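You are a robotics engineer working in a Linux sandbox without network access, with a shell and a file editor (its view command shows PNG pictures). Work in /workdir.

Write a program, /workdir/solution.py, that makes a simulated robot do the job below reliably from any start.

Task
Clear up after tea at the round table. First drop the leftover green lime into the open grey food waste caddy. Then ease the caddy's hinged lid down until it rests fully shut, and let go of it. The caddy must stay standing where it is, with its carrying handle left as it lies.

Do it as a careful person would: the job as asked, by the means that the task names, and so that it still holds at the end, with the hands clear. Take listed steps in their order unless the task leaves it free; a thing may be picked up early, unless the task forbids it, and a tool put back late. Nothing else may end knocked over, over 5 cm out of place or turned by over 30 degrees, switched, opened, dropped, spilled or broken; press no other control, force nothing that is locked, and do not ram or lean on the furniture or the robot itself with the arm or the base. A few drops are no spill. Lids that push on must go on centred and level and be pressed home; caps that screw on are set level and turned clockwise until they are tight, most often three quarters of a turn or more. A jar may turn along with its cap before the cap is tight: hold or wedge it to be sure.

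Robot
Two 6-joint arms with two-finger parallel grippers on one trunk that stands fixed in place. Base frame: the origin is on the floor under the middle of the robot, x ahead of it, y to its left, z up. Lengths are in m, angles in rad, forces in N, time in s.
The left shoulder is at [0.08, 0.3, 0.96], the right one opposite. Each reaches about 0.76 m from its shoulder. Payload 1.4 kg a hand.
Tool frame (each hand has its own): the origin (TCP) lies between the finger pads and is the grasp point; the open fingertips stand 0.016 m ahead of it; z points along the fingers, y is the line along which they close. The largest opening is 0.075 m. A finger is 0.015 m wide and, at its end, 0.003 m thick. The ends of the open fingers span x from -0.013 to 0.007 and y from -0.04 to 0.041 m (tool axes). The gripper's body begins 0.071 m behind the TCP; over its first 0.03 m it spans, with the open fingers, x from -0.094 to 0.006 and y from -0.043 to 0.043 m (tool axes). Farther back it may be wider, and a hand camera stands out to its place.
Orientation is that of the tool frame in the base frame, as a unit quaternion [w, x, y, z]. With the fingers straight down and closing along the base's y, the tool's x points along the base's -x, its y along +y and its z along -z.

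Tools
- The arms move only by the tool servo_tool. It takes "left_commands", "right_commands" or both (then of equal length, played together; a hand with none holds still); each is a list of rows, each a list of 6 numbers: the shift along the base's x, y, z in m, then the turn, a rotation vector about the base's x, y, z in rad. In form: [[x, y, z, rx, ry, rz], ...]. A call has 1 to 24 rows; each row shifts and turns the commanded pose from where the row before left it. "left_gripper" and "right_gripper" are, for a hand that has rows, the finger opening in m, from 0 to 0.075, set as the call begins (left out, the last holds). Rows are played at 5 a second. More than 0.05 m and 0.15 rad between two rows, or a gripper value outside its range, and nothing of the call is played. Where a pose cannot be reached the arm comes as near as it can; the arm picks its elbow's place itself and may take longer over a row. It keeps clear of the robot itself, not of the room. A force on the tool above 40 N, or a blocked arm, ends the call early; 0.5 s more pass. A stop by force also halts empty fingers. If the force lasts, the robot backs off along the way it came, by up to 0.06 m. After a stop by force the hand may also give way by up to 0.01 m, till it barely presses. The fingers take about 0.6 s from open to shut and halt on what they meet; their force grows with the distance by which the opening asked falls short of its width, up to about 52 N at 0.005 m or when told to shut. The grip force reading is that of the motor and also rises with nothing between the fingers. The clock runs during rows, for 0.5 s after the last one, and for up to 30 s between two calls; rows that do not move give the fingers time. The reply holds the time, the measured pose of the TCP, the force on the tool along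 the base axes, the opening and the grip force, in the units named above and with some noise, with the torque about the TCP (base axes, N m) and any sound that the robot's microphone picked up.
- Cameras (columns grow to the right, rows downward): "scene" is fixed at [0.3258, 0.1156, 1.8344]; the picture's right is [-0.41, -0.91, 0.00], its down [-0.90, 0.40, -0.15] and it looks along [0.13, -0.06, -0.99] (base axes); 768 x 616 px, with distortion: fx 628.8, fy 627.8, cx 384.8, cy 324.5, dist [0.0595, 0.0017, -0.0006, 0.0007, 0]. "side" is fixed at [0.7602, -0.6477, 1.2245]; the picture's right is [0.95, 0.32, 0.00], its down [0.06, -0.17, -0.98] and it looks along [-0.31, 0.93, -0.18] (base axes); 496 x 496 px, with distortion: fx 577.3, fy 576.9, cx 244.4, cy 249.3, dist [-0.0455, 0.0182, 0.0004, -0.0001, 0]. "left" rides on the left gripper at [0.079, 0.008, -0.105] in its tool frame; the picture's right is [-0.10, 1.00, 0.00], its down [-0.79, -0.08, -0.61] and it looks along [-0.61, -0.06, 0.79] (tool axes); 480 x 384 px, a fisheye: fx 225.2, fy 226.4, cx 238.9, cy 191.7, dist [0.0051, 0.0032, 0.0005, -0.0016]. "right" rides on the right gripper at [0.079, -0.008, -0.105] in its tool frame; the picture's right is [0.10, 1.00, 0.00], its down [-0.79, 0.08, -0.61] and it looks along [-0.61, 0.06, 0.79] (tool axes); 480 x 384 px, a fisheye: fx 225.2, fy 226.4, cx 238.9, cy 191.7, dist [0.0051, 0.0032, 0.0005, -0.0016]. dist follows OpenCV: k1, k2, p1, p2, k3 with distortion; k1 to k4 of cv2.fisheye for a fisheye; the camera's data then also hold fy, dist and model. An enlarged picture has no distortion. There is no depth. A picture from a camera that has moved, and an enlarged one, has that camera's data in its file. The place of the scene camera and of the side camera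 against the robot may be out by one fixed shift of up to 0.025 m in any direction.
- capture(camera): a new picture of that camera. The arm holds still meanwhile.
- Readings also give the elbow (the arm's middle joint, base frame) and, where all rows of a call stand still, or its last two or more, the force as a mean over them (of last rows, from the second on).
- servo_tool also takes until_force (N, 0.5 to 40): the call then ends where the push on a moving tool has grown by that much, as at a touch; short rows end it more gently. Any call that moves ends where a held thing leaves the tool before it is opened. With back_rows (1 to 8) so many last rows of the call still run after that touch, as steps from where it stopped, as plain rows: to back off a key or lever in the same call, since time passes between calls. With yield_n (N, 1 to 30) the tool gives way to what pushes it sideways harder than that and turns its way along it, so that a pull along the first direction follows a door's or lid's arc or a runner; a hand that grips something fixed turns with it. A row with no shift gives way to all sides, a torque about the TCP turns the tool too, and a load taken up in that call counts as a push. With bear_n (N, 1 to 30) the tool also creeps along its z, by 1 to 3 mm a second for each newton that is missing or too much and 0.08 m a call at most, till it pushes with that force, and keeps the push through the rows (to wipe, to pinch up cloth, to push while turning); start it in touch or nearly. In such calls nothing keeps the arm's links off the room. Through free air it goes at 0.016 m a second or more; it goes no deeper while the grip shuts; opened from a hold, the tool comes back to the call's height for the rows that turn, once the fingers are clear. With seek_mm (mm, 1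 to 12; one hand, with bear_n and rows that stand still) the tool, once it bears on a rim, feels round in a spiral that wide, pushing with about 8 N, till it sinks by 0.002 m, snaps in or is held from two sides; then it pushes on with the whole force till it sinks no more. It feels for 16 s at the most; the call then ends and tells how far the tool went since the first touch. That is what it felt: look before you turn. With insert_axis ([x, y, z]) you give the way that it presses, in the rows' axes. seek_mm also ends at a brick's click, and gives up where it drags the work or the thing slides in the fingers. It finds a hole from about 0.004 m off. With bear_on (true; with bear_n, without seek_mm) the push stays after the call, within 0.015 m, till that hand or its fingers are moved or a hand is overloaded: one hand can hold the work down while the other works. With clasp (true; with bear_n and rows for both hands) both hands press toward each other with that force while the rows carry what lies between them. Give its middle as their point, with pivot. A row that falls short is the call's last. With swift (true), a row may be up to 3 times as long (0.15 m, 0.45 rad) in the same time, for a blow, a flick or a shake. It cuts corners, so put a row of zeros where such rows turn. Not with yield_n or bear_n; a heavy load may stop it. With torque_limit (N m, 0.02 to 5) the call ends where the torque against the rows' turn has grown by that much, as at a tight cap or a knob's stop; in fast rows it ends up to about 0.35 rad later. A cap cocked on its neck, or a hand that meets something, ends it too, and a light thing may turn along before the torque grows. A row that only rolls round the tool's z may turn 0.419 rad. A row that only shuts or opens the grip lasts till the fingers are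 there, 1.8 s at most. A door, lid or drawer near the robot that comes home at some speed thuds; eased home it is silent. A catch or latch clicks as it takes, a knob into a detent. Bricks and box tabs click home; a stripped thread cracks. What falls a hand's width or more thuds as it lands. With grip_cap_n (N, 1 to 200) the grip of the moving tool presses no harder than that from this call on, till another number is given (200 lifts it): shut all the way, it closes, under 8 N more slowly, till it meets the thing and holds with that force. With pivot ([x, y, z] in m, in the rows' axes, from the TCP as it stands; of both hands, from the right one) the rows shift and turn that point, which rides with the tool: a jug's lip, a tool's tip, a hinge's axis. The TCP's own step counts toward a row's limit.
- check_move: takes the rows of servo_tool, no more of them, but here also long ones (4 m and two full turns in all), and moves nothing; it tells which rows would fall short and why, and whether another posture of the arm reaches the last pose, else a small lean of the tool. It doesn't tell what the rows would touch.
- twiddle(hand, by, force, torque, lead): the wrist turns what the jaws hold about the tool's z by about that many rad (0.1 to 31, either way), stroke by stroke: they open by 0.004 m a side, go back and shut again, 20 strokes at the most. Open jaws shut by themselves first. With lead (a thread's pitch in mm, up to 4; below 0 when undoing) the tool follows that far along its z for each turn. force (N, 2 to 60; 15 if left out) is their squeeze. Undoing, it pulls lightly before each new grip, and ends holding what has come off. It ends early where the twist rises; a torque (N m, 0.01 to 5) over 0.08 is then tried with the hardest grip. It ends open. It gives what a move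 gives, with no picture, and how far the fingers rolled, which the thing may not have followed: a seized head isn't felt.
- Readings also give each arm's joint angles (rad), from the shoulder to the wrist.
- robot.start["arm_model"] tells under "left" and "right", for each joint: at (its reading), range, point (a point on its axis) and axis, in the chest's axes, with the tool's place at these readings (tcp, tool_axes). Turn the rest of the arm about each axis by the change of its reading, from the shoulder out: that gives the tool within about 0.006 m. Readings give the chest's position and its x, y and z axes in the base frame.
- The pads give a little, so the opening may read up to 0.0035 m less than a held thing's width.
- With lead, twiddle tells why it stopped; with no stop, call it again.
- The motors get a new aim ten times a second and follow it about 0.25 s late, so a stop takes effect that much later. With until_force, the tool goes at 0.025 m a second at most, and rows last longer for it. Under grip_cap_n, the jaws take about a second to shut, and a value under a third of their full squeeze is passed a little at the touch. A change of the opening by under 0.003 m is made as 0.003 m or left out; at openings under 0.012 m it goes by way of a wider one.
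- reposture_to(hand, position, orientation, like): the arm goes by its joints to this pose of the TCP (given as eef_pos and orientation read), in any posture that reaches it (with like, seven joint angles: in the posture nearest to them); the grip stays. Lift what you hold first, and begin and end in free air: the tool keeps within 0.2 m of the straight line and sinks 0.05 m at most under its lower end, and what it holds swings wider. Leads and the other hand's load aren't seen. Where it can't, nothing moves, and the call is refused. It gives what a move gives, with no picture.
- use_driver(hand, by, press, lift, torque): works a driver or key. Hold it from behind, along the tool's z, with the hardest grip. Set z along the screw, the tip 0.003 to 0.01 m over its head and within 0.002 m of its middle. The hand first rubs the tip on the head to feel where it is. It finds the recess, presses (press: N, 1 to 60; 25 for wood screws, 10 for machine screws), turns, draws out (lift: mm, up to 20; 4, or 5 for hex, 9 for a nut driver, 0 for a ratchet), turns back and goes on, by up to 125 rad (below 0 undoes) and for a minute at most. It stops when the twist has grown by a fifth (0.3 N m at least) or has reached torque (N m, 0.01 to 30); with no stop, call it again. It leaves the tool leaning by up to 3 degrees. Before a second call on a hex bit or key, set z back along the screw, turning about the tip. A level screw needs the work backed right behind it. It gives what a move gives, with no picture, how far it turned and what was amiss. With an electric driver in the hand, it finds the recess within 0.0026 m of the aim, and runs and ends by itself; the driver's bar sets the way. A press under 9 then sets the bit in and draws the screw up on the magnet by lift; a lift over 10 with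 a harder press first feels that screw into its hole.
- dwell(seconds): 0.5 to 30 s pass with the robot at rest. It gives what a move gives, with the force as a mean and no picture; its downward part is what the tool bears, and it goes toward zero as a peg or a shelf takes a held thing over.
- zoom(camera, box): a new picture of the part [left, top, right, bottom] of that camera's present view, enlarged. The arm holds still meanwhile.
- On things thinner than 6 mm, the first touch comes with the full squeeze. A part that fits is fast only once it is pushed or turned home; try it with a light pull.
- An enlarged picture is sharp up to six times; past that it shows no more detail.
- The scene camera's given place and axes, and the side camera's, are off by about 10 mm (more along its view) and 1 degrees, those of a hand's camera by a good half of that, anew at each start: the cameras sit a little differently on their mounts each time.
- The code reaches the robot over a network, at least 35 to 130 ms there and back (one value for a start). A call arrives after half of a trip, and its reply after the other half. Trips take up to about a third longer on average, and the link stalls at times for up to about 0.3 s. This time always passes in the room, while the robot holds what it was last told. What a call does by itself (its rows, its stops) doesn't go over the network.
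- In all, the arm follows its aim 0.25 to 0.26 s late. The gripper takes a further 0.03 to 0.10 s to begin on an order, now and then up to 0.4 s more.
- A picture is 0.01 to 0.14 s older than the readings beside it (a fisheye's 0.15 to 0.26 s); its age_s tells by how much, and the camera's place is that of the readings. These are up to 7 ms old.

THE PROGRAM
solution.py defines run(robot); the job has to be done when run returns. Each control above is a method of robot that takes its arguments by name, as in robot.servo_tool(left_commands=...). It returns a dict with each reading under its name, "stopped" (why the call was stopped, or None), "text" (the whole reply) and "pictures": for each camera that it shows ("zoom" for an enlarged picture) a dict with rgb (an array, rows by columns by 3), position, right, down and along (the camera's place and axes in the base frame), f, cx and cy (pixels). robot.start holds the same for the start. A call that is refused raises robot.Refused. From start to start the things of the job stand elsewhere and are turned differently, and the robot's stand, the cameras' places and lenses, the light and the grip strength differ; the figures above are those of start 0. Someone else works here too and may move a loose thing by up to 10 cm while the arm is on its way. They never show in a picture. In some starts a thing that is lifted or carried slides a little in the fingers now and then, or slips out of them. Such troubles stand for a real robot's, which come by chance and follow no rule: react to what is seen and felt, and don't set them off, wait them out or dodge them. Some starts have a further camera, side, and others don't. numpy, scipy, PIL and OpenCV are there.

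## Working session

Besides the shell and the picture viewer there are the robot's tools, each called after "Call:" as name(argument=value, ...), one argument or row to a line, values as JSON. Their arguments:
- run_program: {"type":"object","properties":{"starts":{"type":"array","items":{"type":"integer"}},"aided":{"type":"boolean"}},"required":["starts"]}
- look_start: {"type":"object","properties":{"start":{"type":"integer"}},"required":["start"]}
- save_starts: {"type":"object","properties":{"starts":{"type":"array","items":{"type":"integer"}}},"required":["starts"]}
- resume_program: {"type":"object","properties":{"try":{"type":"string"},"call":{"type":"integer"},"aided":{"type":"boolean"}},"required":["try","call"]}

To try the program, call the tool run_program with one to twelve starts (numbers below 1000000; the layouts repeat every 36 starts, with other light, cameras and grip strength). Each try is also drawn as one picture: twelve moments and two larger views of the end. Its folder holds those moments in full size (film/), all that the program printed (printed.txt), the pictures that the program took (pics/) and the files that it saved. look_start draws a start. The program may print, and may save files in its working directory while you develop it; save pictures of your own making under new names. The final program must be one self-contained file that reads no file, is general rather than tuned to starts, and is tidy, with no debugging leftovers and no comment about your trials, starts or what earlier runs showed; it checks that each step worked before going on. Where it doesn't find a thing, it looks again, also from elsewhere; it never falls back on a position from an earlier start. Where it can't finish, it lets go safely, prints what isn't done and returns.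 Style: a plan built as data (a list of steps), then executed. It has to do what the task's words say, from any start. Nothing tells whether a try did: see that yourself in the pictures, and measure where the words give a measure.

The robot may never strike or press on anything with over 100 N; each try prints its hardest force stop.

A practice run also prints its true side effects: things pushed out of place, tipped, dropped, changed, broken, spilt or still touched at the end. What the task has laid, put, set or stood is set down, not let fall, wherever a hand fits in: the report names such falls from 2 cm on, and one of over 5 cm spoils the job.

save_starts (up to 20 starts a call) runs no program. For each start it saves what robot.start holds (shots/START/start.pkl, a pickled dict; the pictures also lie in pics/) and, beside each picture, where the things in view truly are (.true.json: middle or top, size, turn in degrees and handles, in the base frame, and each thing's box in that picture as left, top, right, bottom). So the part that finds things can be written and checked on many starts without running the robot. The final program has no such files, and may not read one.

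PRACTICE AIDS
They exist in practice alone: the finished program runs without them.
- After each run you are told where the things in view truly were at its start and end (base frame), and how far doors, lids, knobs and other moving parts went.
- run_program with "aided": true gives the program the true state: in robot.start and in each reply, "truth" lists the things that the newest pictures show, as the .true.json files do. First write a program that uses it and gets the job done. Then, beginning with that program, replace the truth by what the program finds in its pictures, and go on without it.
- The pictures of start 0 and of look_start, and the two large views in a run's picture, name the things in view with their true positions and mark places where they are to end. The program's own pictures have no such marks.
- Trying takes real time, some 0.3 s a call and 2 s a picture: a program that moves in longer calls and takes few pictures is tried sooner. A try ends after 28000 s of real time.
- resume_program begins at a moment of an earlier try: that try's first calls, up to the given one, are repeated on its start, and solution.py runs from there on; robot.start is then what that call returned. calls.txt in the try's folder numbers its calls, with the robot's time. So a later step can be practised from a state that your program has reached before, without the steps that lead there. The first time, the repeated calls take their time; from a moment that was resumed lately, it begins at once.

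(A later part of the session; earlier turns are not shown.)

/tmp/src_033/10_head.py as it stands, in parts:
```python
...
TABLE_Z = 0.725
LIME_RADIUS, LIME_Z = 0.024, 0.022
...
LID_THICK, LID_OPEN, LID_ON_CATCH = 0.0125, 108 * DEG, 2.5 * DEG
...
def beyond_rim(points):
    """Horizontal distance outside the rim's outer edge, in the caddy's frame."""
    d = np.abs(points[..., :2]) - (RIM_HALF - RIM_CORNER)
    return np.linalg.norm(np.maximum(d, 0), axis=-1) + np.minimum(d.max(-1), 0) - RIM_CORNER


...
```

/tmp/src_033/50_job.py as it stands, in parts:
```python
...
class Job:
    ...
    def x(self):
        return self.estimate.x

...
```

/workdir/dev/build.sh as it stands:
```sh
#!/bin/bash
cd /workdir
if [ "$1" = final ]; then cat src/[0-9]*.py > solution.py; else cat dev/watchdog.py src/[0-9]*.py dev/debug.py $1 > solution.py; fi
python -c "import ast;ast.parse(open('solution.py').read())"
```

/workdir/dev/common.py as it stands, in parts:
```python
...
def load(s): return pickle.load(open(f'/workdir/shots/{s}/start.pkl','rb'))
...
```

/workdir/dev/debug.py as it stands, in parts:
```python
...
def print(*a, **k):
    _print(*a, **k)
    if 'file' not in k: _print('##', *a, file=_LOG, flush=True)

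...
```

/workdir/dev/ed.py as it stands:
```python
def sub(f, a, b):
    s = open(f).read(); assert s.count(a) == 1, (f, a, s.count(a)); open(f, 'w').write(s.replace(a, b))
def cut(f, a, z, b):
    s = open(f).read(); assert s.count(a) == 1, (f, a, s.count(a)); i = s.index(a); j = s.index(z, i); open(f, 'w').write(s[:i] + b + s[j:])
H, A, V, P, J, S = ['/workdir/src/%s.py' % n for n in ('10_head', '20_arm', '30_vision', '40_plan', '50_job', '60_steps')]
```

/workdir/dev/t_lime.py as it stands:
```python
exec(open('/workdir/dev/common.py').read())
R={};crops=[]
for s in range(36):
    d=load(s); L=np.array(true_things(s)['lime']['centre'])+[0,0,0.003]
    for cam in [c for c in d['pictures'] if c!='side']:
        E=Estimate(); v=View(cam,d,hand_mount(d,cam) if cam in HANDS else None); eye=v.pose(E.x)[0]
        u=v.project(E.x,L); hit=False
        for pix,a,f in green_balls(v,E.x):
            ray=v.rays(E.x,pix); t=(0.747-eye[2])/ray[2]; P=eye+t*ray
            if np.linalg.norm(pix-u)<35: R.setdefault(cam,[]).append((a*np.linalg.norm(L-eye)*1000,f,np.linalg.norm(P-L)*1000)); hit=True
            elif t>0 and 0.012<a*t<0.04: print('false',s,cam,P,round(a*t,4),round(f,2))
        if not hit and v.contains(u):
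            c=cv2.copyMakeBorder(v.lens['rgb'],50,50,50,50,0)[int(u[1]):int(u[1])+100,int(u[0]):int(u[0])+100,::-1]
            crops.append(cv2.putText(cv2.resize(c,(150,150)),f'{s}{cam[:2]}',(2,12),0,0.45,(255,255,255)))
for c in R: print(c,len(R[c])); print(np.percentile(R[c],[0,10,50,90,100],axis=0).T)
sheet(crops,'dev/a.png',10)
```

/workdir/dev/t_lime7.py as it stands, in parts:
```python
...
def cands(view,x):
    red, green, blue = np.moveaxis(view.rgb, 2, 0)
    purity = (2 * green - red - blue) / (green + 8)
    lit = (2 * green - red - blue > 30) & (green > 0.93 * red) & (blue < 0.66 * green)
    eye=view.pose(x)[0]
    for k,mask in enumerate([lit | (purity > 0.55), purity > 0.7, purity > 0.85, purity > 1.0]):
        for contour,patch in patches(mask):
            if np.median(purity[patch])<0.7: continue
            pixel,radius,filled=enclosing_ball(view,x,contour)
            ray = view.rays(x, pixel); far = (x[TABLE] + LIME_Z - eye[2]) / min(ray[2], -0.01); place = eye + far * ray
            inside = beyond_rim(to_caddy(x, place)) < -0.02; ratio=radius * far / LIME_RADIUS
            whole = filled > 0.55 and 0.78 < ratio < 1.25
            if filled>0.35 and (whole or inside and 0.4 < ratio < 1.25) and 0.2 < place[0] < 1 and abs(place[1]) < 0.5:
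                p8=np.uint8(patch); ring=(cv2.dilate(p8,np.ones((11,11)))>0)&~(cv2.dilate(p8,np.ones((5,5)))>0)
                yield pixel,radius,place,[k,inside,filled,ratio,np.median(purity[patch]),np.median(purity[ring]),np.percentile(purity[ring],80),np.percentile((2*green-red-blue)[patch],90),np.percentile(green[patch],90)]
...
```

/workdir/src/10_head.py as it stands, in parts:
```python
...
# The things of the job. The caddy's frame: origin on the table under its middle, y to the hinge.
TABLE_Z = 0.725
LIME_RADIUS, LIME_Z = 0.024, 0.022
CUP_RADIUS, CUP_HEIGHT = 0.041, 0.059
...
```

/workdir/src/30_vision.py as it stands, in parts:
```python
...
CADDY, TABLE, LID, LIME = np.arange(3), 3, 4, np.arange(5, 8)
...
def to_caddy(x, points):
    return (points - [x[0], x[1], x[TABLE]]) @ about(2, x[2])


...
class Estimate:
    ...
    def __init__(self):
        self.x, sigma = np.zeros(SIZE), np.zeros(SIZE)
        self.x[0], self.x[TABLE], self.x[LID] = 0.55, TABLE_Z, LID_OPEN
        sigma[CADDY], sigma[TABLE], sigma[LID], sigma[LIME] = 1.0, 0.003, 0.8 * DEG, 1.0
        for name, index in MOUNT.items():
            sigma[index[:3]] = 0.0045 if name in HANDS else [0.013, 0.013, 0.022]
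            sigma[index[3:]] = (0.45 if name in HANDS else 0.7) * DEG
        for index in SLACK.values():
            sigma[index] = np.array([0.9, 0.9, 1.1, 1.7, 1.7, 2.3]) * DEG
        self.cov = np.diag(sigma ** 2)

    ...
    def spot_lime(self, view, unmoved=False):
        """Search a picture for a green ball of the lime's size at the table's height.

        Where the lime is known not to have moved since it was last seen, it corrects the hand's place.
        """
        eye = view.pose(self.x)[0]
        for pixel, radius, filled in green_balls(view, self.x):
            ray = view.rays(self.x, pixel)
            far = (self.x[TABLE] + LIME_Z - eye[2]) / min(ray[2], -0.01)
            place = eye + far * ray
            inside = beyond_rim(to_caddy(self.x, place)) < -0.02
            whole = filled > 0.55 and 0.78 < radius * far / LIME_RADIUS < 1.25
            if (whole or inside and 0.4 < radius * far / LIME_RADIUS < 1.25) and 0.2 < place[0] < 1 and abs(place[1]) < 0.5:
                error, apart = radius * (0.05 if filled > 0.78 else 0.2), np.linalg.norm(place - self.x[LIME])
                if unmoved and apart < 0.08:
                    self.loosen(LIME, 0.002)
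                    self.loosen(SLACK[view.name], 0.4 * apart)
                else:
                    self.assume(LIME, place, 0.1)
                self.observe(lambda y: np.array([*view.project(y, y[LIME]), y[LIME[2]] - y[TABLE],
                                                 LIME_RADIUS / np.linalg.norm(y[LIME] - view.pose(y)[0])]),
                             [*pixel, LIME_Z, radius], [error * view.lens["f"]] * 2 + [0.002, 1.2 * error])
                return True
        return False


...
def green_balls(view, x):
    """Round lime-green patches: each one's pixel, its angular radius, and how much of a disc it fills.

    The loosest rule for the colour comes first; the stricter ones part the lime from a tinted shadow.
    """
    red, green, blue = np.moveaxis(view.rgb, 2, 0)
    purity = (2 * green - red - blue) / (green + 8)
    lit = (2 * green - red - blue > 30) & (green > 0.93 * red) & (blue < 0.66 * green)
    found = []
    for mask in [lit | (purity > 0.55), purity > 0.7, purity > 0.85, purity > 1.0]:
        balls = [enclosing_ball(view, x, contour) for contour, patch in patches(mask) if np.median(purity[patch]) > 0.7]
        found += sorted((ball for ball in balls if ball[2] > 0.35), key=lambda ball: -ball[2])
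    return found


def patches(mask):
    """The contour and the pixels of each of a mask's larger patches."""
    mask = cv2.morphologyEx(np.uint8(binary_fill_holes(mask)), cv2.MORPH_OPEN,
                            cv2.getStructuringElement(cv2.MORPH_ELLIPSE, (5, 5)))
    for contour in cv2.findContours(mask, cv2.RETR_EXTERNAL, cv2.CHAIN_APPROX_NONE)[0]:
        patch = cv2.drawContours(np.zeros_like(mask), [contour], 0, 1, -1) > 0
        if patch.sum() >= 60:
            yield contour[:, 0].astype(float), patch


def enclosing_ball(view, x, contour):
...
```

```bash
cd /workdir; export OMP_NUM_THREADS=1 OPENBLAS_NUM_THREADS=1; python - <<'E'
exec(open('dev/ed.py').read())
sub(V,'''        balls = [enclosing_ball(view, x, contour) for contour, patch in patches(mask) if np.median(purity[patch]) > 0.7]
''','''        balls = [enclosing_ball(view, x, contour) for contour, patch, border in patches(mask)
                 if np.median(purity[patch]) > max(0.7, np.median(purity[border]) + 0.45)]
''')
sub(V,'''    """The contour and the pixels of each of a mask's larger patches."""''','''    """Each of a mask's larger patches: its contour, its pixels, and those of a border round it."""''')
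sub(V,'''        patch = cv2.drawContours(np.zeros_like(mask), [contour], 0, 1, -1) > 0
        if patch.sum() >= 60:
            yield contour[:, 0].astype(float), patch
''','''        patch = cv2.drawContours(np.zeros_like(mask), [contour], 0, 1, -1)
        if 60 <= patch.sum() < mask.size / 4:
            border = cv2.dilate(patch, np.ones((11, 11))) > cv2.dilate(patch, np.ones((5, 5)))
            yield contour[:, 0].astype(float), patch > 0, border
''')
sub(V,'''            if (whole or inside and 0.4 < radius * far / LIME_RADIUS < 1.25) and 0.2 < place[0] < 1 and abs(place[1]) < 0.5:
''','''            if on_table and 1.25 > size > (0.4 if inside else 0.78) and (inside or filled > 0.55):
''')
sub(V,'''            place = eye + far * ray
            inside = beyond_rim(to_caddy(self.x, place)) < -0.02
            whole = filled > 0.55 and 0.78 < radius * far / LIME_RADIUS < 1.25
''','''            place, size = eye + far * ray, radius * far / LIME_RADIUS
            on_table = np.linalg.norm(place[:2] - WORK_MIDDLE) < WORK_RADIUS
            inside = beyond_rim(to_caddy(self.x, place)) < -0.02
''')
sub(V,"self.x[0], self.x[TABLE], self.x[LID] = 0.55, TABLE_Z, LID_OPEN","self.x[:2], self.x[TABLE], self.x[LID] = WORK_MIDDLE, TABLE_Z, LID_OPEN")
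sub(H,"TABLE_Z = 0.725\n","TABLE_Z, WORK_MIDDLE, WORK_RADIUS = 0.725, np.array([0.55, 0.0]), 0.45\n")
E
timeout 500 python dev/t_lime6.py out 2 new_out '02[1-9]' '03*'; timeout 560 python dev/t_lime6.py in 5 new_in '01[5-9]' '02*' '03*'; timeout 300 python dev/t_lime.py
```

```text
scene plain 723 found 513 far off 0
scene aug 723 found 518 far off 1
hand plain 299 found 269 far off 1
hand aug 299 found 267 far off 1
scene plain 99 found 68 far off 2
scene aug 396 found 270 far off 8
hand plain 48 found 41 far off 0
hand aug 192 found 164 far off 0
false 0 scene [-0.135 -0.159  0.747] 0.0178 0.41
false 0 scene [-0.135 -0.159  0.747] 0.0171 0.38
false 0 right [ 0.345 -0.621  0.747] 0.0378 0.55
false 0 right [ 0.346 -0.618  0.747] 0.0343 0.53
false 1 right [ 0.359 -0.645  0.747] 0.0349 0.51
false 1 right [ 0.36  -0.645  0.747] 0.0314 0.45
false 2 right [ 0.374 -0.663  0.747] 0.0314 0.45
false 2 right [ 0.376 -0.663  0.747] 0.0271 0.44
false 4 scene [0.054 0.482 0.747] 0.0175 0.4
false 4 right [ 0.371 -0.65   0.747] 0.0323 0.5
false 4 right [ 0.373 -0.649  0.747] 0.0294 0.47
false 4 left [0.283 0.537 0.747] 0.0149 0.43
false 5 right [ 0.318 -0.607  0.747] 0.0282 0.4
false 5 right [ 0.323 -0.604  0.747] 0.0214 0.38
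false 6 right [ 0.332 -0.612  0.747] 0.029 0.51
false 6 right [ 0.335 -0.608  0.747] 0.0259 0.42
false 8 scene [-0.174 -0.212  0.747] 0.0188 0.63
false 8 scene [ 0.143 -0.41   0.747] 0.0201 0.45
false 8 scene [-0.174 -0.212  0.747] 0.0174 0.63
false 8 scene [ 0.148 -0.4    0.747] 0.0124 0.54
false 8 scene [-0.175 -0.211  0.747] 0.0158 0.65
false 9 scene [ 0.044 -0.487  0.747] 0.0159 0.56
false 9 scene [ 0.043 -0.486  0.747] 0.0154 0.49
false 9 scene [ 0.044 -0.483  0.747] 0.0124 0.45
false 9 right [ 0.327 -0.607  0.747] 0.0268 0.49
false 9 right [ 0.328 -0.607  0.747] 0.0234 0.38
false 10 scene [0.421 0.339 0.747] 0.015 0.66
false 10 right [ 0.354 -0.655  0.747] 0.0323 0.49
false 10 right [ 0.356 -0.654  0.747] 0.028 0.42
false 11 scene [0.298 0.213 0.747] 0.0161 0.42
false 12 scene [0.218 0.547 0.747] 0.022 0.62
false 12 scene [0.097 0.828 0.747] 0.0148 0.41
false 12 scene [0.219 0.547 0.747] 0.0208 0.54
false 12 scene [0.097 0.83  0.747] 0.0131 0.42
false 12 scene [0.161 0.78  0.747] 0.0368 0.39
false 12 scene [0.154 0.798 0.747] 0.0219 0.49
false 12 scene [0.096 0.83  0.747] 0.0125 0.37
false 12 left [0.269 0.527 0.747] 0.0126 0.51
false 13 scene [0.261 0.581 0.747] 0.0234 0.55
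false 13 scene [0.258 0.582 0.747] 0.0204 0.52
false 14 right [ 0.328 -0.609  0.747] 0.0281 0.39
false 14 right [ 0.332 -0.606  0.747] 0.0233 0.37
false 14 left [0.348 0.378 0.747] 0.0133 0.41
false 15 scene [ 0.094 -0.471  0.747] 0.0164 0.51
false 18 right [ 0.305 -0.602  0.747] 0.0189 0.44
false 20 scene [ 0.12  -0.525  0.747] 0.0217 0.54
false 20 right [ 0.365 -0.673  0.747] 0.0313 0.43
false 20 right [ 0.366 -0.668  0.747] 0.027 0.37
false 21 right [ 0.338 -0.65   0.747] 0.0249 0.48
false 21 right [ 0.339 -0.648  0.747] 0.021 0.44
false 23 right [ 0.323 -0.59   0.747] 0.0154 0.49
false 27 right [ 0.327 -0.621  0.747] 0.0312 0.53
false 27 right [ 0.33  -0.619  0.747] 0.0277 0.45
false 28 scene [0.25  0.182 0.747] 0.0121 0.36
false 28 scene [0.224 0.157 0.747] 0.0125 0.36
false 28 right [ 0.349 -0.619  0.747] 0.0338 0.55
false 28 right [ 0.35  -0.62   0.747] 0.0298 0.46
false 29 scene [-0.189 -0.198  0.747] 0.0324 0.51
false 29 scene [-0.189 -0.197  0.747] 0.0321 0.46
false 29 scene [ 0.543 -1.19   0.747] 0.0396 0.35
false 29 scene [ 0.359 -1.145  0.747] 0.0125 0.49
false 29 scene [-0.197 -0.206  0.747] 0.0214 0.47
false 29 scene [ 0.352 -1.076  0.747] 0.0124 0.44
false 29 scene [ 0.343 -0.999  0.747] 0.03 0.43
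false 29 scene [ 0.381 -1.236  0.747] 0.0362 0.42
false 29 scene [ 0.542 -1.188  0.747] 0.0308 0.39
false 30 scene [-0.148 -0.147  0.747] 0.019 0.67
false 30 scene [ 0.08  -0.774  0.747] 0.035 0.56
false 30 scene [ 0.175 -0.364  0.747] 0.015 0.52
false 30 scene [-0.148 -0.147  0.747] 0.0175 0.69
false 30 scene [ 0.079 -0.774  0.747] 0.0342 0.56
false 30 scene [ 0.175 -0.364  0.747] 0.0134 0.54
false 30 scene [-0.146 -0.148  0.747] 0.0156 0.72
false 30 scene [ 0.393 -0.637  0.747] 0.0272 0.57
false 30 scene [ 0.079 -0.775  0.747] 0.0336 0.53
false 30 scene [ 0.077 -0.783  0.747] 0.0257 0.65
false 30 right [ 0.328 -0.625  0.747] 0.0243 0.4
false 30 right [ 0.328 -0.618  0.747] 0.0142 0.45
false 32 right [ 0.157 -0.106  0.747] 0.0126 0.39
false 34 scene [0.168 0.942 0.747] 0.0273 0.47
false 34 scene [0.136 0.709 0.747] 0.0185 0.37
false 34 scene [0.166 0.948 0.747] 0.0219 0.54
false 34 scene [0.135 0.71  0.747] 0.0134 0.39
false 34 right [ 0.28  -0.114  0.747] 0.0141 0.36
false 35 scene [-0.09   0.557  0.747] 0.0141 0.52
scene 143
[[14.559 20.017 23.44  25.184 26.202]
 [ 0.459  0.76   0.89   0.919  0.94 ]
 [ 2.749  7.892 21.152 38.596 44.076]]
left 136
[[15.285 20.107 23.28  24.936 25.761]
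 [ 0.392  0.82   0.885  0.923  0.949]
 [ 2.627  4.347 14.846 27.055 39.94 ]]
right 89
[[12.736 18.382 20.677 22.725 24.995]
 [ 0.365  0.477  0.711  0.828  0.896]
 [ 2.686  7.828 22.825 48.    59.157]]
```

```bash
cd /workdir; python - <<'E'
import pickle
R=pickle.load(open('/tmp/lime_new_in.pkl','rb'))
print({(r[4],round(float(r[2]),3),r[3]) for r in R if r[2]>0.06})
R=pickle.load(open('/tmp/lime_new_out.pkl','rb'))
print({(r[4],round(float(r[2]),3),r[3]) for r in R if r[2]>0.06})
E
for d in runs/0*_start105; do echo $d; grep -A3 -E "^2[3-7] " $d/log.txt | cut -c1-200 | head -24; done; for d in runs/0*_start100; do echo $d; grep -A2 -E "^4[3-7] " $d/log.txt | cut -c1-200| head -20; done
```

```text
{(('runs/026_start105', '26'), 0.075, 2), (('runs/026_start105', '26'), 0.074, 3), (('runs/026_start100', '46'), 0.082, 2), (('runs/026_start105', '26'), 0.074, 0), (('runs/026_start105', '26'), 0.075, 1), (('runs/026_start100', '46'), 0.085, 1), (('runs/026_start105', '26'), 0.075, 4), (('runs/026_start100', '46'), 0.085, 0), (('runs/026_start100', '46'), 0.083, 3), (('runs/026_start100', '46'), 0.082, 4)}
{(('runs/026_start72', '149'), 0.685, 1), (('runs/026_start73', '4'), 0.069, 0), (('runs/026_start73', '4'), 0.069, 1)}
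runs/026_start105
23 t28.1 rows13 d[ 203. -115.  100.] r [ 0.576 -0.115  0.94 ] op 0.0451 Fz 1.7 lid 108.0 [0.581, -0.118, 0.819] [0.578, -0.114, 0.943]   
      err [-0.4  0.1 -0.1] [ 0.1  0.  -0.   0.1  0.3 -0.4]
24 t28.1 scene r [ 0.576 -0.115  0.94 ] op 0.0451 Fz 1.7 lid 108.0 [0.581, -0.118, 0.819] [0.578, -0.114, 0.943]   
   fit scene caddy True match 0.71 n 225 lid 108.3 
25 t30.8 rows7 d[0. 0. 0.] r [ 0.577 -0.116  0.94 ] op 0.075 Fz -0.1 lid 108.0 [0.581, -0.118, 0.819] [0.637, -0.117, 0.751] thud  
## step check_lime
26 t30.8 scene r [ 0.577 -0.116  0.94 ] op 0.075 Fz -0.1 lid 108.0 [0.581, -0.118, 0.819] [0.637, -0.117, 0.751]   
   lime scene True [ 0.636 -0.117  0.747] [(0.017, 0.73), (0.025, 0.35), (0.024, 0.38), (0.025, 0.41)]
## step take_lid
   plan left 0.91 [-0.563  0.085  0.364  0.078 -0.097  0.028 -0.143  0.08   0.033]
--
27 t35.2 rows11 d[-184. -179.  -53.] r [ 0.397 -0.296  0.886] op 0.075 Fz 1.3 lid 108.0 [0.581, -0.118, 0.819] [0.637, -0.117, 0.751]   
      err [0.1 1.1 1.4] [ 0.  -0.3  0.1 -0.  -0.3  0.3]
28 t38.6 rows14 d[ 215. -179.  179.] l [0.61  0.125 1.066] op 0.075 Fz -1.2 lid 108.0 [0.581, -0.118, 0.819] [0.637, -0.117, 0.751]   
      err [ 0.2 -0.3 -1. ] [-0.   0.1 -0.   0.  -0.1 -0.3]
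runs/026_start100
43 t65.3 rows21 d[ 199. -101.  127.] l [ 0.562 -0.115  0.965] op 0.0484 Fz -2.4 lid 108.0 [0.58, -0.116, 0.819] [0.566, -0.116, 0.965]   
      err [-0.3  0.1  0.5] [-0.1  1.  -2.5  2.4 -0.4  0. ]
44 t65.3 scene l [ 0.562 -0.115  0.965] op 0.0484 Fz -2.4 lid 108.0 [0.58, -0.116, 0.819] [0.566, -0.116, 0.965]   
   fit scene caddy True match 0.76 n 169 lid 108.3 
45 t68.1 rows7 d[0. 0. 0.] l [ 0.563 -0.116  0.968] op 0.075 Fz -2.1 lid 108.0 [0.58, -0.116, 0.819] [0.633, -0.066, 0.751] thud  
## step check_lime
46 t68.1 scene l [ 0.563 -0.116  0.968] op 0.075 Fz -2.1 lid 108.0 [0.58, -0.116, 0.819] [0.633, -0.066, 0.751]   
   lime scene True [ 0.629 -0.069  0.747] [(0.021, 0.85), (0.032, 0.4), (0.009, 0.61), (0.012, 0.5)]
## step take_lid
--
47 t75.6 rows23 d[-173.  414.  -86.] l [0.395 0.297 0.885] op 0.075 Fz -0.3 lid 108.0 [0.58, -0.116, 0.819] [0.633, -0.066, 0.751]   
      err [-2.9  0.  -0.3] [-0.  -0.2  0.4  0.2 -0.  -0. ]
48 t79.6 rows14 d[ -5. 318. 238.] r [0.391 0.016 1.116] op 0.075 Fz -0.6 lid 108.0 [0.58, -0.116, 0.819] [0.633, -0.066, 0.751]   
```

```bash
cd /workdir; export OMP_NUM_THREADS=1 OPENBLAS_NUM_THREADS=1; dev/build.sh; cat dev/watchdog.py; sed -n 1,200p dev/mock.py; time timeout 550 python dev/mock.py 0 5 16 17 25 2>&1 | tail -12
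```

```text
import faulthandler as _fh, sys as _sys
_fh.dump_traceback_later(900, exit=True, file=open('watchdog.txt','w'))
exec(open('/workdir/dev/common.py').read())
class Refused(Exception): pass
class Mock:
    Refused=Refused
    def __init__(s,n,lime=None):
        s.d=load(n); T=true_things(n); s.caddy=true_caddy(T); s.lime=np.array((T['lime']['centre'][:2] if lime is None else list(lime))+[0.747])
        s.q={h:read_joints(s.d,h) for h in HANDS}; s.cmd={h:list(forward(h,s.q[h])) for h in HANDS}; s.op={h:0.075 for h in HANDS}
        s.held=None; s.t=0; s.calls=0; s.pics=0; s.minroom=9; s.start=s.reply(); s.push=0
    def reply(s,**k):
        r={'clock':s.t,'stopped':None,'text':'',**k}
        for h,sd in HANDS.items():
            q=s.q[h]; r[h+'_joint angles']=[-sd*q[0],q[1],0,q[2],q[3],np.pi/2-sd*q[4],-sd*q[5]]; r[h+'_opening']=s.op[h]
        return r
    def capture(s,camera): s.pics+=1; return s.reply(pictures={camera:s.d['pictures'][camera]})
    def dwell(s,seconds): s.t+=seconds; return s.reply()
    def servo_tool(s,**a):
        s.calls+=1; heard=None
        for h in HANDS:
            rows=a.get(h+'_commands')
            if not rows: continue
            assert 1<=len(rows)<=24
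            for r in np.array(rows):
                assert np.linalg.norm(r[:3])<=0.05 and np.linalg.norm(r[3:])<=0.15,r
                s.cmd[h]=[s.cmd[h][0]+r[:3],turn(r[3:])@s.cmd[h][1]]; s.q[h],room=inverse(h,*s.cmd[h]); s.minroom=min(s.minroom,room); s.t+=0.2; heard=heard or (s.op[h]==0 and s.cmd[h][0][2]<0.89 and 'click')
            s.t+=0.5
            if h+'_gripper' in a:
                g=a[h+'_gripper']; s.op[h]=g
                if g==0 and np.linalg.norm(s.cmd[h][0]-s.lime)<0.03: s.op[h]=0.047; s.held=h
                elif s.held==h: s.lime=np.r_[s.cmd[h][0][:2],0.75]; s.held=None; heard='thud'
        return s.reply(heard=heard)
class View:
    def __init__(s,name,*a): s.name=name
Estimate.check_fingers=lambda *a:True
def sc(self,view,lids=None,anywhere=True): self.assume(CADDY,M.caddy,0.01); self.x[SLACK['left']]=0; self.x[SLACK['right']]=0; return True
def sl(self,view,**k): self.x[LIME]=M.lime; return True
Estimate.spot_caddy=sc; Estimate.spot_lime=sl; Estimate.absorb=lambda *a:True
find_cups=lambda v,x:[np.array(t['centre'][:2]) for n,t in true_things(S).items() if 'cup' in n]
_r=Planner.route; notes=[]
def rr(self,*a,**k):
    t=time.time(); p=_r(self,*a,**k); notes.append('%s%.1f/%.2f'%(self.hand[0].upper() if k else self.hand[0],np.linalg.norm(np.diff(p,axis=0)*LEVER,axis=1).sum(),forward(self.hand,p)[0][:,2].max())); return p
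Planner.route=rr
_l=Planner.lid_on_finger
_db=Job.draw_back
def db(self,hand,dist,**k):
    if self.hold is not None and dist: notes.append('rest%.1f'%(self.planner(hand).lid_on_finger(self.joints(hand),LID_JAWS)/DEG))
    _db(self,hand,dist,**k)
Job.draw_back=db
_print=print
def print(*a,**k):
    if not str(a[0]).startswith('The lime is in'): _print(*a,**k)
if __name__=='__main__':
  for S in [int(a) for a in sys.argv[1:]] or range(36):
    M=Mock(S); notes.clear(); t=time.time(); run(M); print(S,'t%.0f calls %d pics %d room %.2f cpu %.0f'%(M.t,M.calls,M.pics,M.minroom,time.time()-t),*notes,flush=True)
0 t107 calls 38 pics 32 room 0.25 cpu 7 L1.1/1.16 R0.7/1.07 r0.8/0.89 r0.8/1.16 r0.5/1.14 rest3.2 r1.1/1.00 r0.7/1.00
5 t98 calls 35 pics 32 room 0.23 cpu 6 L0.5/0.97 R0.4/0.98 l0.2/0.89 l0.5/0.98 l0.5/1.09 rest3.5 l1.1/1.01 l0.7/1.00
16 t129 calls 49 pics 38 room 0.15 cpu 5 l0.7/0.89 L0.4/0.97 l0.4/0.82 l0.4/0.98 l0.4/1.13 rest3.3 l0.7/0.99 l0.6/1.01
17 t110 calls 39 pics 32 room 0.27 cpu 8 L0.9/1.16 R0.8/1.19 r1.0/0.89 r0.8/1.19 r0.5/1.13 rest3.5 r0.9/0.99 r0.6/1.00
25 t123 calls 49 pics 32 room 0.21 cpu 10 L1.0/1.21 R0.9/1.19 l0.4/0.89 l0.9/1.20 l0.9/1.15 r0.8/1.13 rest3.2 r0.7/0.99 r0.5/1.00
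real	0m35.387s
user	0m34.356s
sys	0m0.988s
```

Call:
run_program(
  starts=[1080,1081,1082,1083,1084,1085,1086,1087,1088,1089,1090,1091],
)

```text
start 1080: the program ran to its end; ended at 172 s after 96 calls; force stops 0; side effects: none; picture: runs/034_start1080/film.png
truly, at the start (base frame, m): lime middle [0.333, 0.153, 0.744], turned 72.0 degrees; food waste caddy middle [0.573, 0.025, 0.819], turned 20.0 degrees; food waste caddy lid middle [0.53, 0.148, 1.004], turned to 108.0 degrees (shut 0.0, open 108.0); food waste caddy handle middle [0.542, 0.113, 0.878], turned to -94.0 degrees (shut -94.0, open 94.0); marigold teacup middle [0.829, 0.275, 0.754], turned -43.0 degrees
truly, at the end (base frame, m): lime middle [0.616, 0.018, 0.749], turned 46.0 degrees; food waste caddy middle [0.573, 0.023, 0.819], turned 19.0 degrees; food waste caddy lid middle [0.574, 0.023, 0.92], turned to -0.0 degrees (shut 0.0, open 108.0); food waste caddy handle middle [0.543, 0.112, 0.878], turned to -94.0 degrees (shut -94.0, open 94.0); cloth-bound book middle [0.052, -0.624, 1.006], turned 134.0 degrees; cloth-bound book middle [0.086, -0.656, 1.011], turned 134.0 degrees; cloth-bound book middle [0.021, -0.592, 1.0], turned 134.0 degrees; cloth-bound book middle [0.118, -0.688, 1.017], turned 135.0 degrees; cloth-bound book middle [-0.012, -0.559, 0.995], turned 137.0 degrees
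truly, parts that move: food waste caddy lid turns from 0 (shut) to 108 (open) degrees: 108 at the start, -0 to 108 on the way, -0 at the end; food waste caddy handle turns from -94 (shut) to 94 (open) degrees: -94 at the start, -94 to -94 on the way, -94 at the end
The lime is in the caddy, and the lid is shut.

start 1081: the program ran to its end; ended at 172 s after 97 calls; force stops 0; side effects: none; picture: runs/034_start1081/film.png
truly, at the start (base frame, m): lime middle [0.472, 0.072, 0.744], turned 65.0 degrees; food waste caddy middle [0.565, -0.146, 0.819], turned -117.0 degrees; food waste caddy lid middle [0.681, -0.207, 1.004], turned to 108.0 degrees (shut 0.0, open 108.0); food waste caddy handle middle [0.648, -0.19, 0.878], turned to -94.0 degrees (shut -94.0, open 94.0); cornflower teacup middle [0.778, -0.259, 0.754], turned -59.0 degrees
truly, at the end (base frame, m): lime middle [0.6, -0.101, 0.749], turned -54.0 degrees; food waste caddy middle [0.565, -0.146, 0.819], turned -117.0 degrees; food waste caddy lid middle [0.564, -0.146, 0.92], turned to -0.0 degrees (shut 0.0, open 108.0); food waste caddy handle middle [0.648, -0.189, 0.878], turned to -94.0 degrees (shut -94.0, open 94.0); cloth-bound book middle [0.057, -0.627, 1.0], turned 134.0 degrees; cloth-bound book middle [0.024, -0.594, 0.995], turned 137.0 degrees; cloth-bound book middle [0.087, -0.66, 1.006], turned 134.0 degrees; cloth-bound book middle [0.121, -0.691, 1.011], turned 134.0 degrees; cloth-bound book middle [0.153, -0.724, 1.017], turned 135.0 degrees
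truly, parts that move: food waste caddy lid turns from 0 (shut) to 108 (open) degrees: 108 at the start, -0 to 108 on the way, -0 at the end; food waste caddy handle turns from -94 (shut) to 94 (open) degrees: -94 at the start, -94 to -94 on the way, -94 at the end
The lime is in the caddy, and the lid is shut.

start 1082: the program ran to its end; ended at 170 s after 98 calls; force stops 0; side effects: none; picture: runs/034_start1082/film.png
truly, at the start (base frame, m): lime middle [0.463, 0.041, 0.744], turned -165.0 degrees; food waste caddy middle [0.6, -0.132, 0.819], turned -49.0 degrees; food waste caddy lid middle [0.699, -0.047, 1.004], turned to 108.0 degrees (shut 0.0, open 108.0); food waste caddy handle middle [0.671, -0.071, 0.878], turned to -94.0 degrees (shut -94.0, open 94.0); cornflower teacup middle [0.791, -0.271, 0.754], turned -59.0 degrees
truly, at the end (base frame, m): lime middle [0.639, -0.179, 0.749], turned -69.0 degrees; food waste caddy middle [0.6, -0.132, 0.819], turned -49.0 degrees; food waste caddy lid middle [0.6, -0.133, 0.92], turned to -0.0 degrees (shut 0.0, open 108.0); food waste caddy handle middle [0.672, -0.071, 0.878], turned to -94.0 degrees (shut -94.0, open 94.0); cloth-bound book middle [0.059, -0.63, 0.995], turned 137.0 degrees; cloth-bound book middle [0.092, -0.662, 1.0], turned 134.0 degrees; cloth-bound book middle [0.122, -0.695, 1.006], turned 134.0 degrees; cloth-bound book middle [0.156, -0.727, 1.011], turned 134.0 degrees
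truly, parts that move: food waste caddy lid turns from 0 (shut) to 108 (open) degrees: 108 at the start, -0 to 108 on the way, -0 at the end; food waste caddy handle turns from -94 (shut) to 94 (open) degrees: -94 at the start, -94 to -94 on the way, -94 at the end
The lime is in the caddy, and the lid is shut.

start 1083: the program ran to its end; ended at 179 s after 96 calls; force stops 0; side effects: none; picture: runs/034_start1083/film.png
truly, at the start (base frame, m): lime middle [0.437, -0.015, 0.744], turned -163.0 degrees; food waste caddy middle [0.548, -0.139, 0.819], turned 26.0 degrees; food waste caddy lid middle [0.491, -0.022, 1.004], turned to 108.0 degrees (shut 0.0, open 108.0); food waste caddy handle middle [0.507, -0.055, 0.878], turned to -94.0 degrees (shut -94.0, open 94.0); cornflower teacup middle [0.723, -0.283, 0.754], turned -59.0 degrees
truly, at the end (base frame, m): lime middle [0.613, -0.133, 0.749], turned -38.0 degrees; food waste caddy middle [0.548, -0.139, 0.819], turned 26.0 degrees; food waste caddy lid middle [0.548, -0.14, 0.92], turned to -0.0 degrees (shut 0.0, open 108.0); food waste caddy handle middle [0.507, -0.055, 0.878], turned to -94.0 degrees (shut -94.0, open 94.0); cornflower teacup middle [0.723, -0.283, 0.754], turned -59.0 degrees; cloth-bound book middle [0.059, -0.63, 0.995], turned 137.0 degrees; cloth-bound book middle [0.092, -0.662, 1.0], turned 134.0 degrees; cloth-bound book middle [0.122, -0.695, 1.006], turned 134.0 degrees; cloth-bound book middle [0.156, -0.727, 1.011], turned 134.0 degrees
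truly, parts that move: food waste caddy lid turns from 0 (shut) to 108 (open) degrees: 108 at the start, -0 to 108 on the way, -0 at the end; food waste caddy handle turns from -94 (shut) to 94 (open) degrees: -94 at the start, -94 to -94 on the way, -94 at the end
The lime is in the caddy, and the lid is shut.

start 1084: the program ran to its end; ended at 173 s after 99 calls; force stops 0; side effects: none; picture: runs/034_start1084/film.png
truly, at the start (base frame, m): lime middle [0.371, -0.02, 0.744], turned -157.0 degrees; food waste caddy middle [0.566, -0.054, 0.819], turned -122.0 degrees; food waste caddy lid middle [0.677, -0.122, 1.004], turned to 108.0 degrees (shut 0.0, open 108.0); food waste caddy handle middle [0.645, -0.103, 0.878], turned to -94.0 degrees (shut -94.0, open 94.0); cornflower teacup middle [0.724, -0.204, 0.754], turned -59.0 degrees
truly, at the end (base frame, m): lime middle [0.564, -0.002, 0.749], turned -74.0 degrees; food waste caddy middle [0.564, -0.053, 0.819], turned -121.0 degrees; food waste caddy lid middle [0.564, -0.053, 0.92], turned to -0.0 degrees (shut 0.0, open 108.0); food waste caddy handle middle [0.644, -0.102, 0.878], turned to -94.0 degrees (shut -94.0, open 94.0); cornflower teacup middle [0.724, -0.204, 0.754], turned -59.0 degrees; cloth-bound book middle [0.059, -0.63, 0.995], turned 137.0 degrees; cloth-bound book middle [0.092, -0.662, 1.0], turned 134.0 degrees; cloth-bound book middle [0.122, -0.695, 1.006], turned 134.0 degrees
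truly, parts that move: food waste caddy lid turns from 0 (shut) to 108 (open) degrees: 108 at the start, -0 to 108 on the way, -0 at the end; food waste caddy handle turns from -94 (shut) to 94 (open) degrees: -94 at the start, -94 to -94 on the way, -94 at the end
The lime is in the caddy, and the lid is shut.

start 1085: the program ran to its end; ended at 159 s after 93 calls; force stops 0; side effects: none; picture: runs/034_start1085/film.png
truly, at the start (base frame, m): lime middle [0.437, 0.243, 0.744], turned 144.0 degrees; food waste caddy middle [0.626, 0.037, 0.819], turned -52.0 degrees; food waste caddy lid middle [0.729, 0.117, 1.004], turned to 108.0 degrees (shut 0.0, open 108.0); food waste caddy handle middle [0.7, 0.095, 0.878], turned to -94.0 degrees (shut -94.0, open 94.0); cornflower teacup middle [0.77, -0.094, 0.754], turned -59.0 degrees; marigold teacup middle [0.829, 0.275, 0.754], turned -43.0 degrees
truly, at the end (base frame, m): lime middle [0.635, 0.017, 0.748], turned 96.0 degrees; food waste caddy middle [0.625, 0.038, 0.819], turned -52.0 degrees; food waste caddy lid middle [0.624, 0.037, 0.92], turned to -0.0 degrees (shut 0.0, open 108.0); food waste caddy handle middle [0.699, 0.095, 0.878], turned to -94.0 degrees (shut -94.0, open 94.0); cloth-bound book middle [0.052, -0.624, 1.006], turned 134.0 degrees; cloth-bound book middle [0.086, -0.656, 1.011], turned 134.0 degrees; cloth-bound book middle [0.021, -0.592, 1.0], turned 134.0 degrees; cloth-bound book middle [0.118, -0.688, 1.017], turned 135.0 degrees; cloth-bound book middle [-0.012, -0.559, 0.995], turned 137.0 degrees
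truly, parts that move: food waste caddy lid turns from 0 (shut) to 108 (open) degrees: 108 at the start, -0 to 108 on the way, -0 at the end; food waste caddy handle turns from -94 (shut) to 94 (open) degrees: -94 at the start, -94 to -94 on the way, -94 at the end
The lime is in the caddy, and the lid is shut.

start 1086: the program ran to its end; ended at 164 s after 97 calls; force stops 0; side effects: none; picture: runs/034_start1086/film.png
truly, at the start (base frame, m): lime middle [0.358, 0.112, 0.744], turned -47.0 degrees; food waste caddy middle [0.437, -0.038, 0.819], turned -40.0 degrees; food waste caddy lid middle [0.522, 0.061, 1.004], turned to 108.0 degrees (shut 0.0, open 108.0); food waste caddy handle middle [0.498, 0.033, 0.878], turned to -94.0 degrees (shut -94.0, open 94.0); cornflower teacup middle [0.641, -0.121, 0.754], turned -59.0 degrees
truly, at the end (base frame, m): lime middle [0.386, -0.034, 0.749], turned -78.0 degrees; food waste caddy middle [0.437, -0.038, 0.819], turned -41.0 degrees; food waste caddy lid middle [0.437, -0.039, 0.92], turned to -0.0 degrees (shut 0.0, open 108.0); food waste caddy handle middle [0.498, 0.033, 0.878], turned to -94.0 degrees (shut -94.0, open 94.0); cornflower teacup middle [0.641, -0.121, 0.754], turned -59.0 degrees; cloth-bound book middle [0.057, -0.627, 1.0], turned 134.0 degrees; cloth-bound book middle [0.087, -0.66, 1.006], turned 134.0 degrees; cloth-bound book middle [0.024, -0.594, 0.995], turned 137.0 degrees; cloth-bound book middle [0.121, -0.691, 1.011], turned 134.0 degrees; cloth-bound book middle [0.153, -0.724, 1.017], turned 135.0 degrees
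truly, parts that move: food waste caddy lid turns from 0 (shut) to 108 (open) degrees: 108 at the start, -0 to 108 on the way, -0 at the end; food waste caddy handle turns from -94 (shut) to 94 (open) degrees: -94 at the start, -94 to -94 on the way, -94 at the end
The lime is in the caddy, and the lid is shut.

start 1087: the program ran to its end; ended at 185 s after 97 calls; force stops 0; side effects: none; picture: runs/034_start1087/film.png
truly, at the start (base frame, m): lime middle [0.474, 0.099, 0.744], turned 133.0 degrees; food waste caddy middle [0.534, -0.067, 0.819], turned -45.0 degrees; food waste caddy lid middle [0.626, 0.025, 1.004], turned to 108.0 degrees (shut 0.0, open 108.0); cornflower teacup middle [0.71, -0.19, 0.754], turned -59.0 degrees; food waste caddy handle middle [0.6, -0.001, 0.878], turned to -94.0 degrees (shut -94.0, open 94.0)
truly, at the end (base frame, m): lime middle [0.508, -0.031, 0.749], turned 14.0 degrees; food waste caddy middle [0.534, -0.068, 0.819], turned -45.0 degrees; food waste caddy lid middle [0.533, -0.068, 0.92], turned to -0.0 degrees (shut 0.0, open 108.0); cornflower teacup middle [0.71, -0.19, 0.754], turned -59.0 degrees; food waste caddy handle middle [0.6, -0.002, 0.878], turned to -94.0 degrees (shut -94.0, open 94.0); cloth-bound book middle [0.059, -0.63, 0.995], turned 137.0 degrees; cloth-bound book middle [0.092, -0.662, 1.0], turned 134.0 degrees; cloth-bound book middle [0.122, -0.695, 1.006], turned 134.0 degrees; cloth-bound book middle [0.156, -0.727, 1.011], turned 134.0 degrees
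truly, parts that move: food waste caddy lid turns from 0 (shut) to 108 (open) degrees: 108 at the start, -0 to 108 on the way, -0 at the end; food waste caddy handle turns from -94 (shut) to 94 (open) degrees: -94 at the start, -94 to -94 on the way, -94 at the end
The lime is in the caddy, and the lid is shut.

start 1088: the program ran to its end; ended at 153 s after 91 calls; force stops 0; side effects: none; picture: runs/034_start1088/film.png
truly, at the start (base frame, m): lime middle [0.374, 0.06, 0.744], turned 97.0 degrees; food waste caddy middle [0.506, -0.098, 0.819], turned -89.0 degrees; food waste caddy lid middle [0.637, -0.096, 1.004], turned to 108.0 degrees (shut 0.0, open 108.0); food waste caddy handle middle [0.6, -0.096, 0.878], turned to -94.0 degrees (shut -94.0, open 94.0); cornflower teacup middle [0.77, -0.165, 0.754], turned -59.0 degrees
truly, at the end (base frame, m): lime middle [0.456, -0.084, 0.749], turned 144.0 degrees; food waste caddy middle [0.506, -0.097, 0.819], turned -89.0 degrees; food waste caddy lid middle [0.505, -0.097, 0.92], turned to -0.0 degrees (shut 0.0, open 108.0); food waste caddy handle middle [0.599, -0.096, 0.878], turned to -94.0 degrees (shut -94.0, open 94.0); cloth-bound book middle [0.057, -0.627, 1.0], turned 134.0 degrees; cloth-bound book middle [0.024, -0.594, 0.995], turned 137.0 degrees; cloth-bound book middle [0.087, -0.66, 1.006], turned 134.0 degrees; cloth-bound book middle [0.121, -0.691, 1.011], turned 134.0 degrees
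truly, parts that move: food waste caddy lid turns from 0 (shut) to 108 (open) degrees: 108 at the start, -0 to 108 on the way, -0 at the end; food waste caddy handle turns from -94 (shut) to 94 (open) degrees: -94 at the start, -94 to -94 on the way, -94 at the end
The lime is in the caddy, and the lid is shut.

start 1089: the program ran to its end; ended at 159 s after 95 calls; force stops 0; side effects: none; picture: runs/034_start1089/film.png
truly, at the start (base frame, m): lime middle [0.35, 0.108, 0.744], turned 87.0 degrees; food waste caddy middle [0.614, 0.066, 0.819], turned -80.0 degrees; food waste caddy lid middle [0.743, 0.089, 1.004], turned to 108.0 degrees (shut 0.0, open 108.0); food waste caddy handle middle [0.707, 0.082, 0.878], turned to -94.0 degrees (shut -94.0, open 94.0)
truly, at the end (base frame, m): lime middle [0.675, 0.025, 0.753], turned 35.0 degrees; food waste caddy middle [0.615, 0.066, 0.819], turned -80.0 degrees; food waste caddy lid middle [0.614, 0.066, 0.92], turned to -0.0 degrees (shut 0.0, open 108.0); cloth-bound book middle [0.057, -0.627, 1.0], turned 134.0 degrees; cloth-bound book middle [0.087, -0.66, 1.006], turned 134.0 degrees; cloth-bound book middle [0.024, -0.594, 0.995], turned 137.0 degrees; cloth-bound book middle [0.121, -0.691, 1.011], turned 134.0 degrees; food waste caddy handle middle [0.707, 0.082, 0.878], turned to -94.0 degrees (shut -94.0, open 94.0); cloth-bound book middle [0.153, -0.724, 1.017], turned 135.0 degrees
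truly, parts that move: food waste caddy lid turns from 0 (shut) to 108 (open) degrees: 108 at the start, -0 to 108 on the way, -0 at the end; food waste caddy handle turns from -94 (shut) to 94 (open) degrees: -94 at the start, -94 to -94 on the way, -94 at the end
The lime is in the caddy, and the lid is shut.

start 1090: the program ran to its end; ended at 190 s after 98 calls; force stops 0; side effects: none; picture: runs/034_start1090/film.png
truly, at the start (base frame, m): lime middle [0.486, 0.133, 0.744], turned -31.0 degrees; food waste caddy middle [0.676, 0.027, 0.819], turned 27.0 degrees; food waste caddy lid middle [0.618, 0.143, 1.004], turned to 108.0 degrees (shut 0.0, open 108.0); food waste caddy handle middle [0.634, 0.111, 0.878], turned to -94.0 degrees (shut -94.0, open 94.0); cornflower teacup middle [0.754, -0.181, 0.754], turned -59.0 degrees
truly, at the end (base frame, m): lime middle [0.651, -0.04, 0.748], turned -115.0 degrees; food waste caddy middle [0.674, 0.027, 0.819], turned 26.0 degrees; food waste caddy lid middle [0.675, 0.026, 0.92], turned to -0.0 degrees (shut 0.0, open 108.0); food waste caddy handle middle [0.633, 0.111, 0.878], turned to -94.0 degrees (shut -94.0, open 94.0); cloth-bound book middle [0.057, -0.627, 1.0], turned 134.0 degrees; cloth-bound book middle [0.087, -0.66, 1.006], turned 134.0 degrees; cloth-bound book middle [0.121, -0.691, 1.011], turned 134.0 degrees; cloth-bound book middle [0.153, -0.724, 1.017], turned 135.0 degrees; cornflower teacup middle [0.754, -0.181, 0.754], turned -59.0 degrees
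truly, parts that move: food waste caddy lid turns from 0 (shut) to 108 (open) degrees: 108 at the start, -0 to 108 on the way, -0 at the end; food waste caddy handle turns from -94 (shut) to 94 (open) degrees: -94 at the start, -94 to -94 on the way, -94 at the end
The lime is in the caddy, and the lid is shut.

start 1091: the program ran to its end; ended at 185 s after 102 calls; force stops 0; side effects: none; picture: runs/034_start1091/film.png
truly, at the start (base frame, m): lime middle [0.638, 0.26, 0.744], turned -60.0 degrees; food waste caddy middle [0.658, 0.027, 0.819], turned 24.0 degrees; food waste caddy lid middle [0.604, 0.146, 1.004], turned to 108.0 degrees (shut 0.0, open 108.0); food waste caddy handle middle [0.619, 0.112, 0.878], turned to -94.0 degrees (shut -94.0, open 94.0)
truly, at the end (base frame, m): lime middle [0.655, -0.017, 0.749], turned 27.0 degrees; food waste caddy middle [0.658, 0.023, 0.819], turned 24.0 degrees; food waste caddy lid middle [0.659, 0.022, 0.92], turned to -0.0 degrees (shut 0.0, open 108.0); food waste caddy handle middle [0.62, 0.109, 0.878], turned to -94.0 degrees (shut -94.0, open 94.0); cloth-bound book middle [0.057, -0.627, 1.0], turned 134.0 degrees; cloth-bound book middle [0.024, -0.594, 0.995], turned 137.0 degrees; cloth-bound book middle [0.087, -0.66, 1.006], turned 134.0 degrees; cloth-bound book middle [0.121, -0.691, 1.011], turned 134.0 degrees; cloth-bound book middle [0.153, -0.724, 1.017], turned 135.0 degrees
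truly, parts that move: food waste caddy lid turns from 0 (shut) to 108 (open) degrees: 108 at the start, -0 to 108 on the way, -0 at the end; food waste caddy handle turns from -94 (shut) to 94 (open) degrees: -94 at the start, -94 to -94 on the way, -94 at the end
The lime is in the caddy, and the lid is shut.
```

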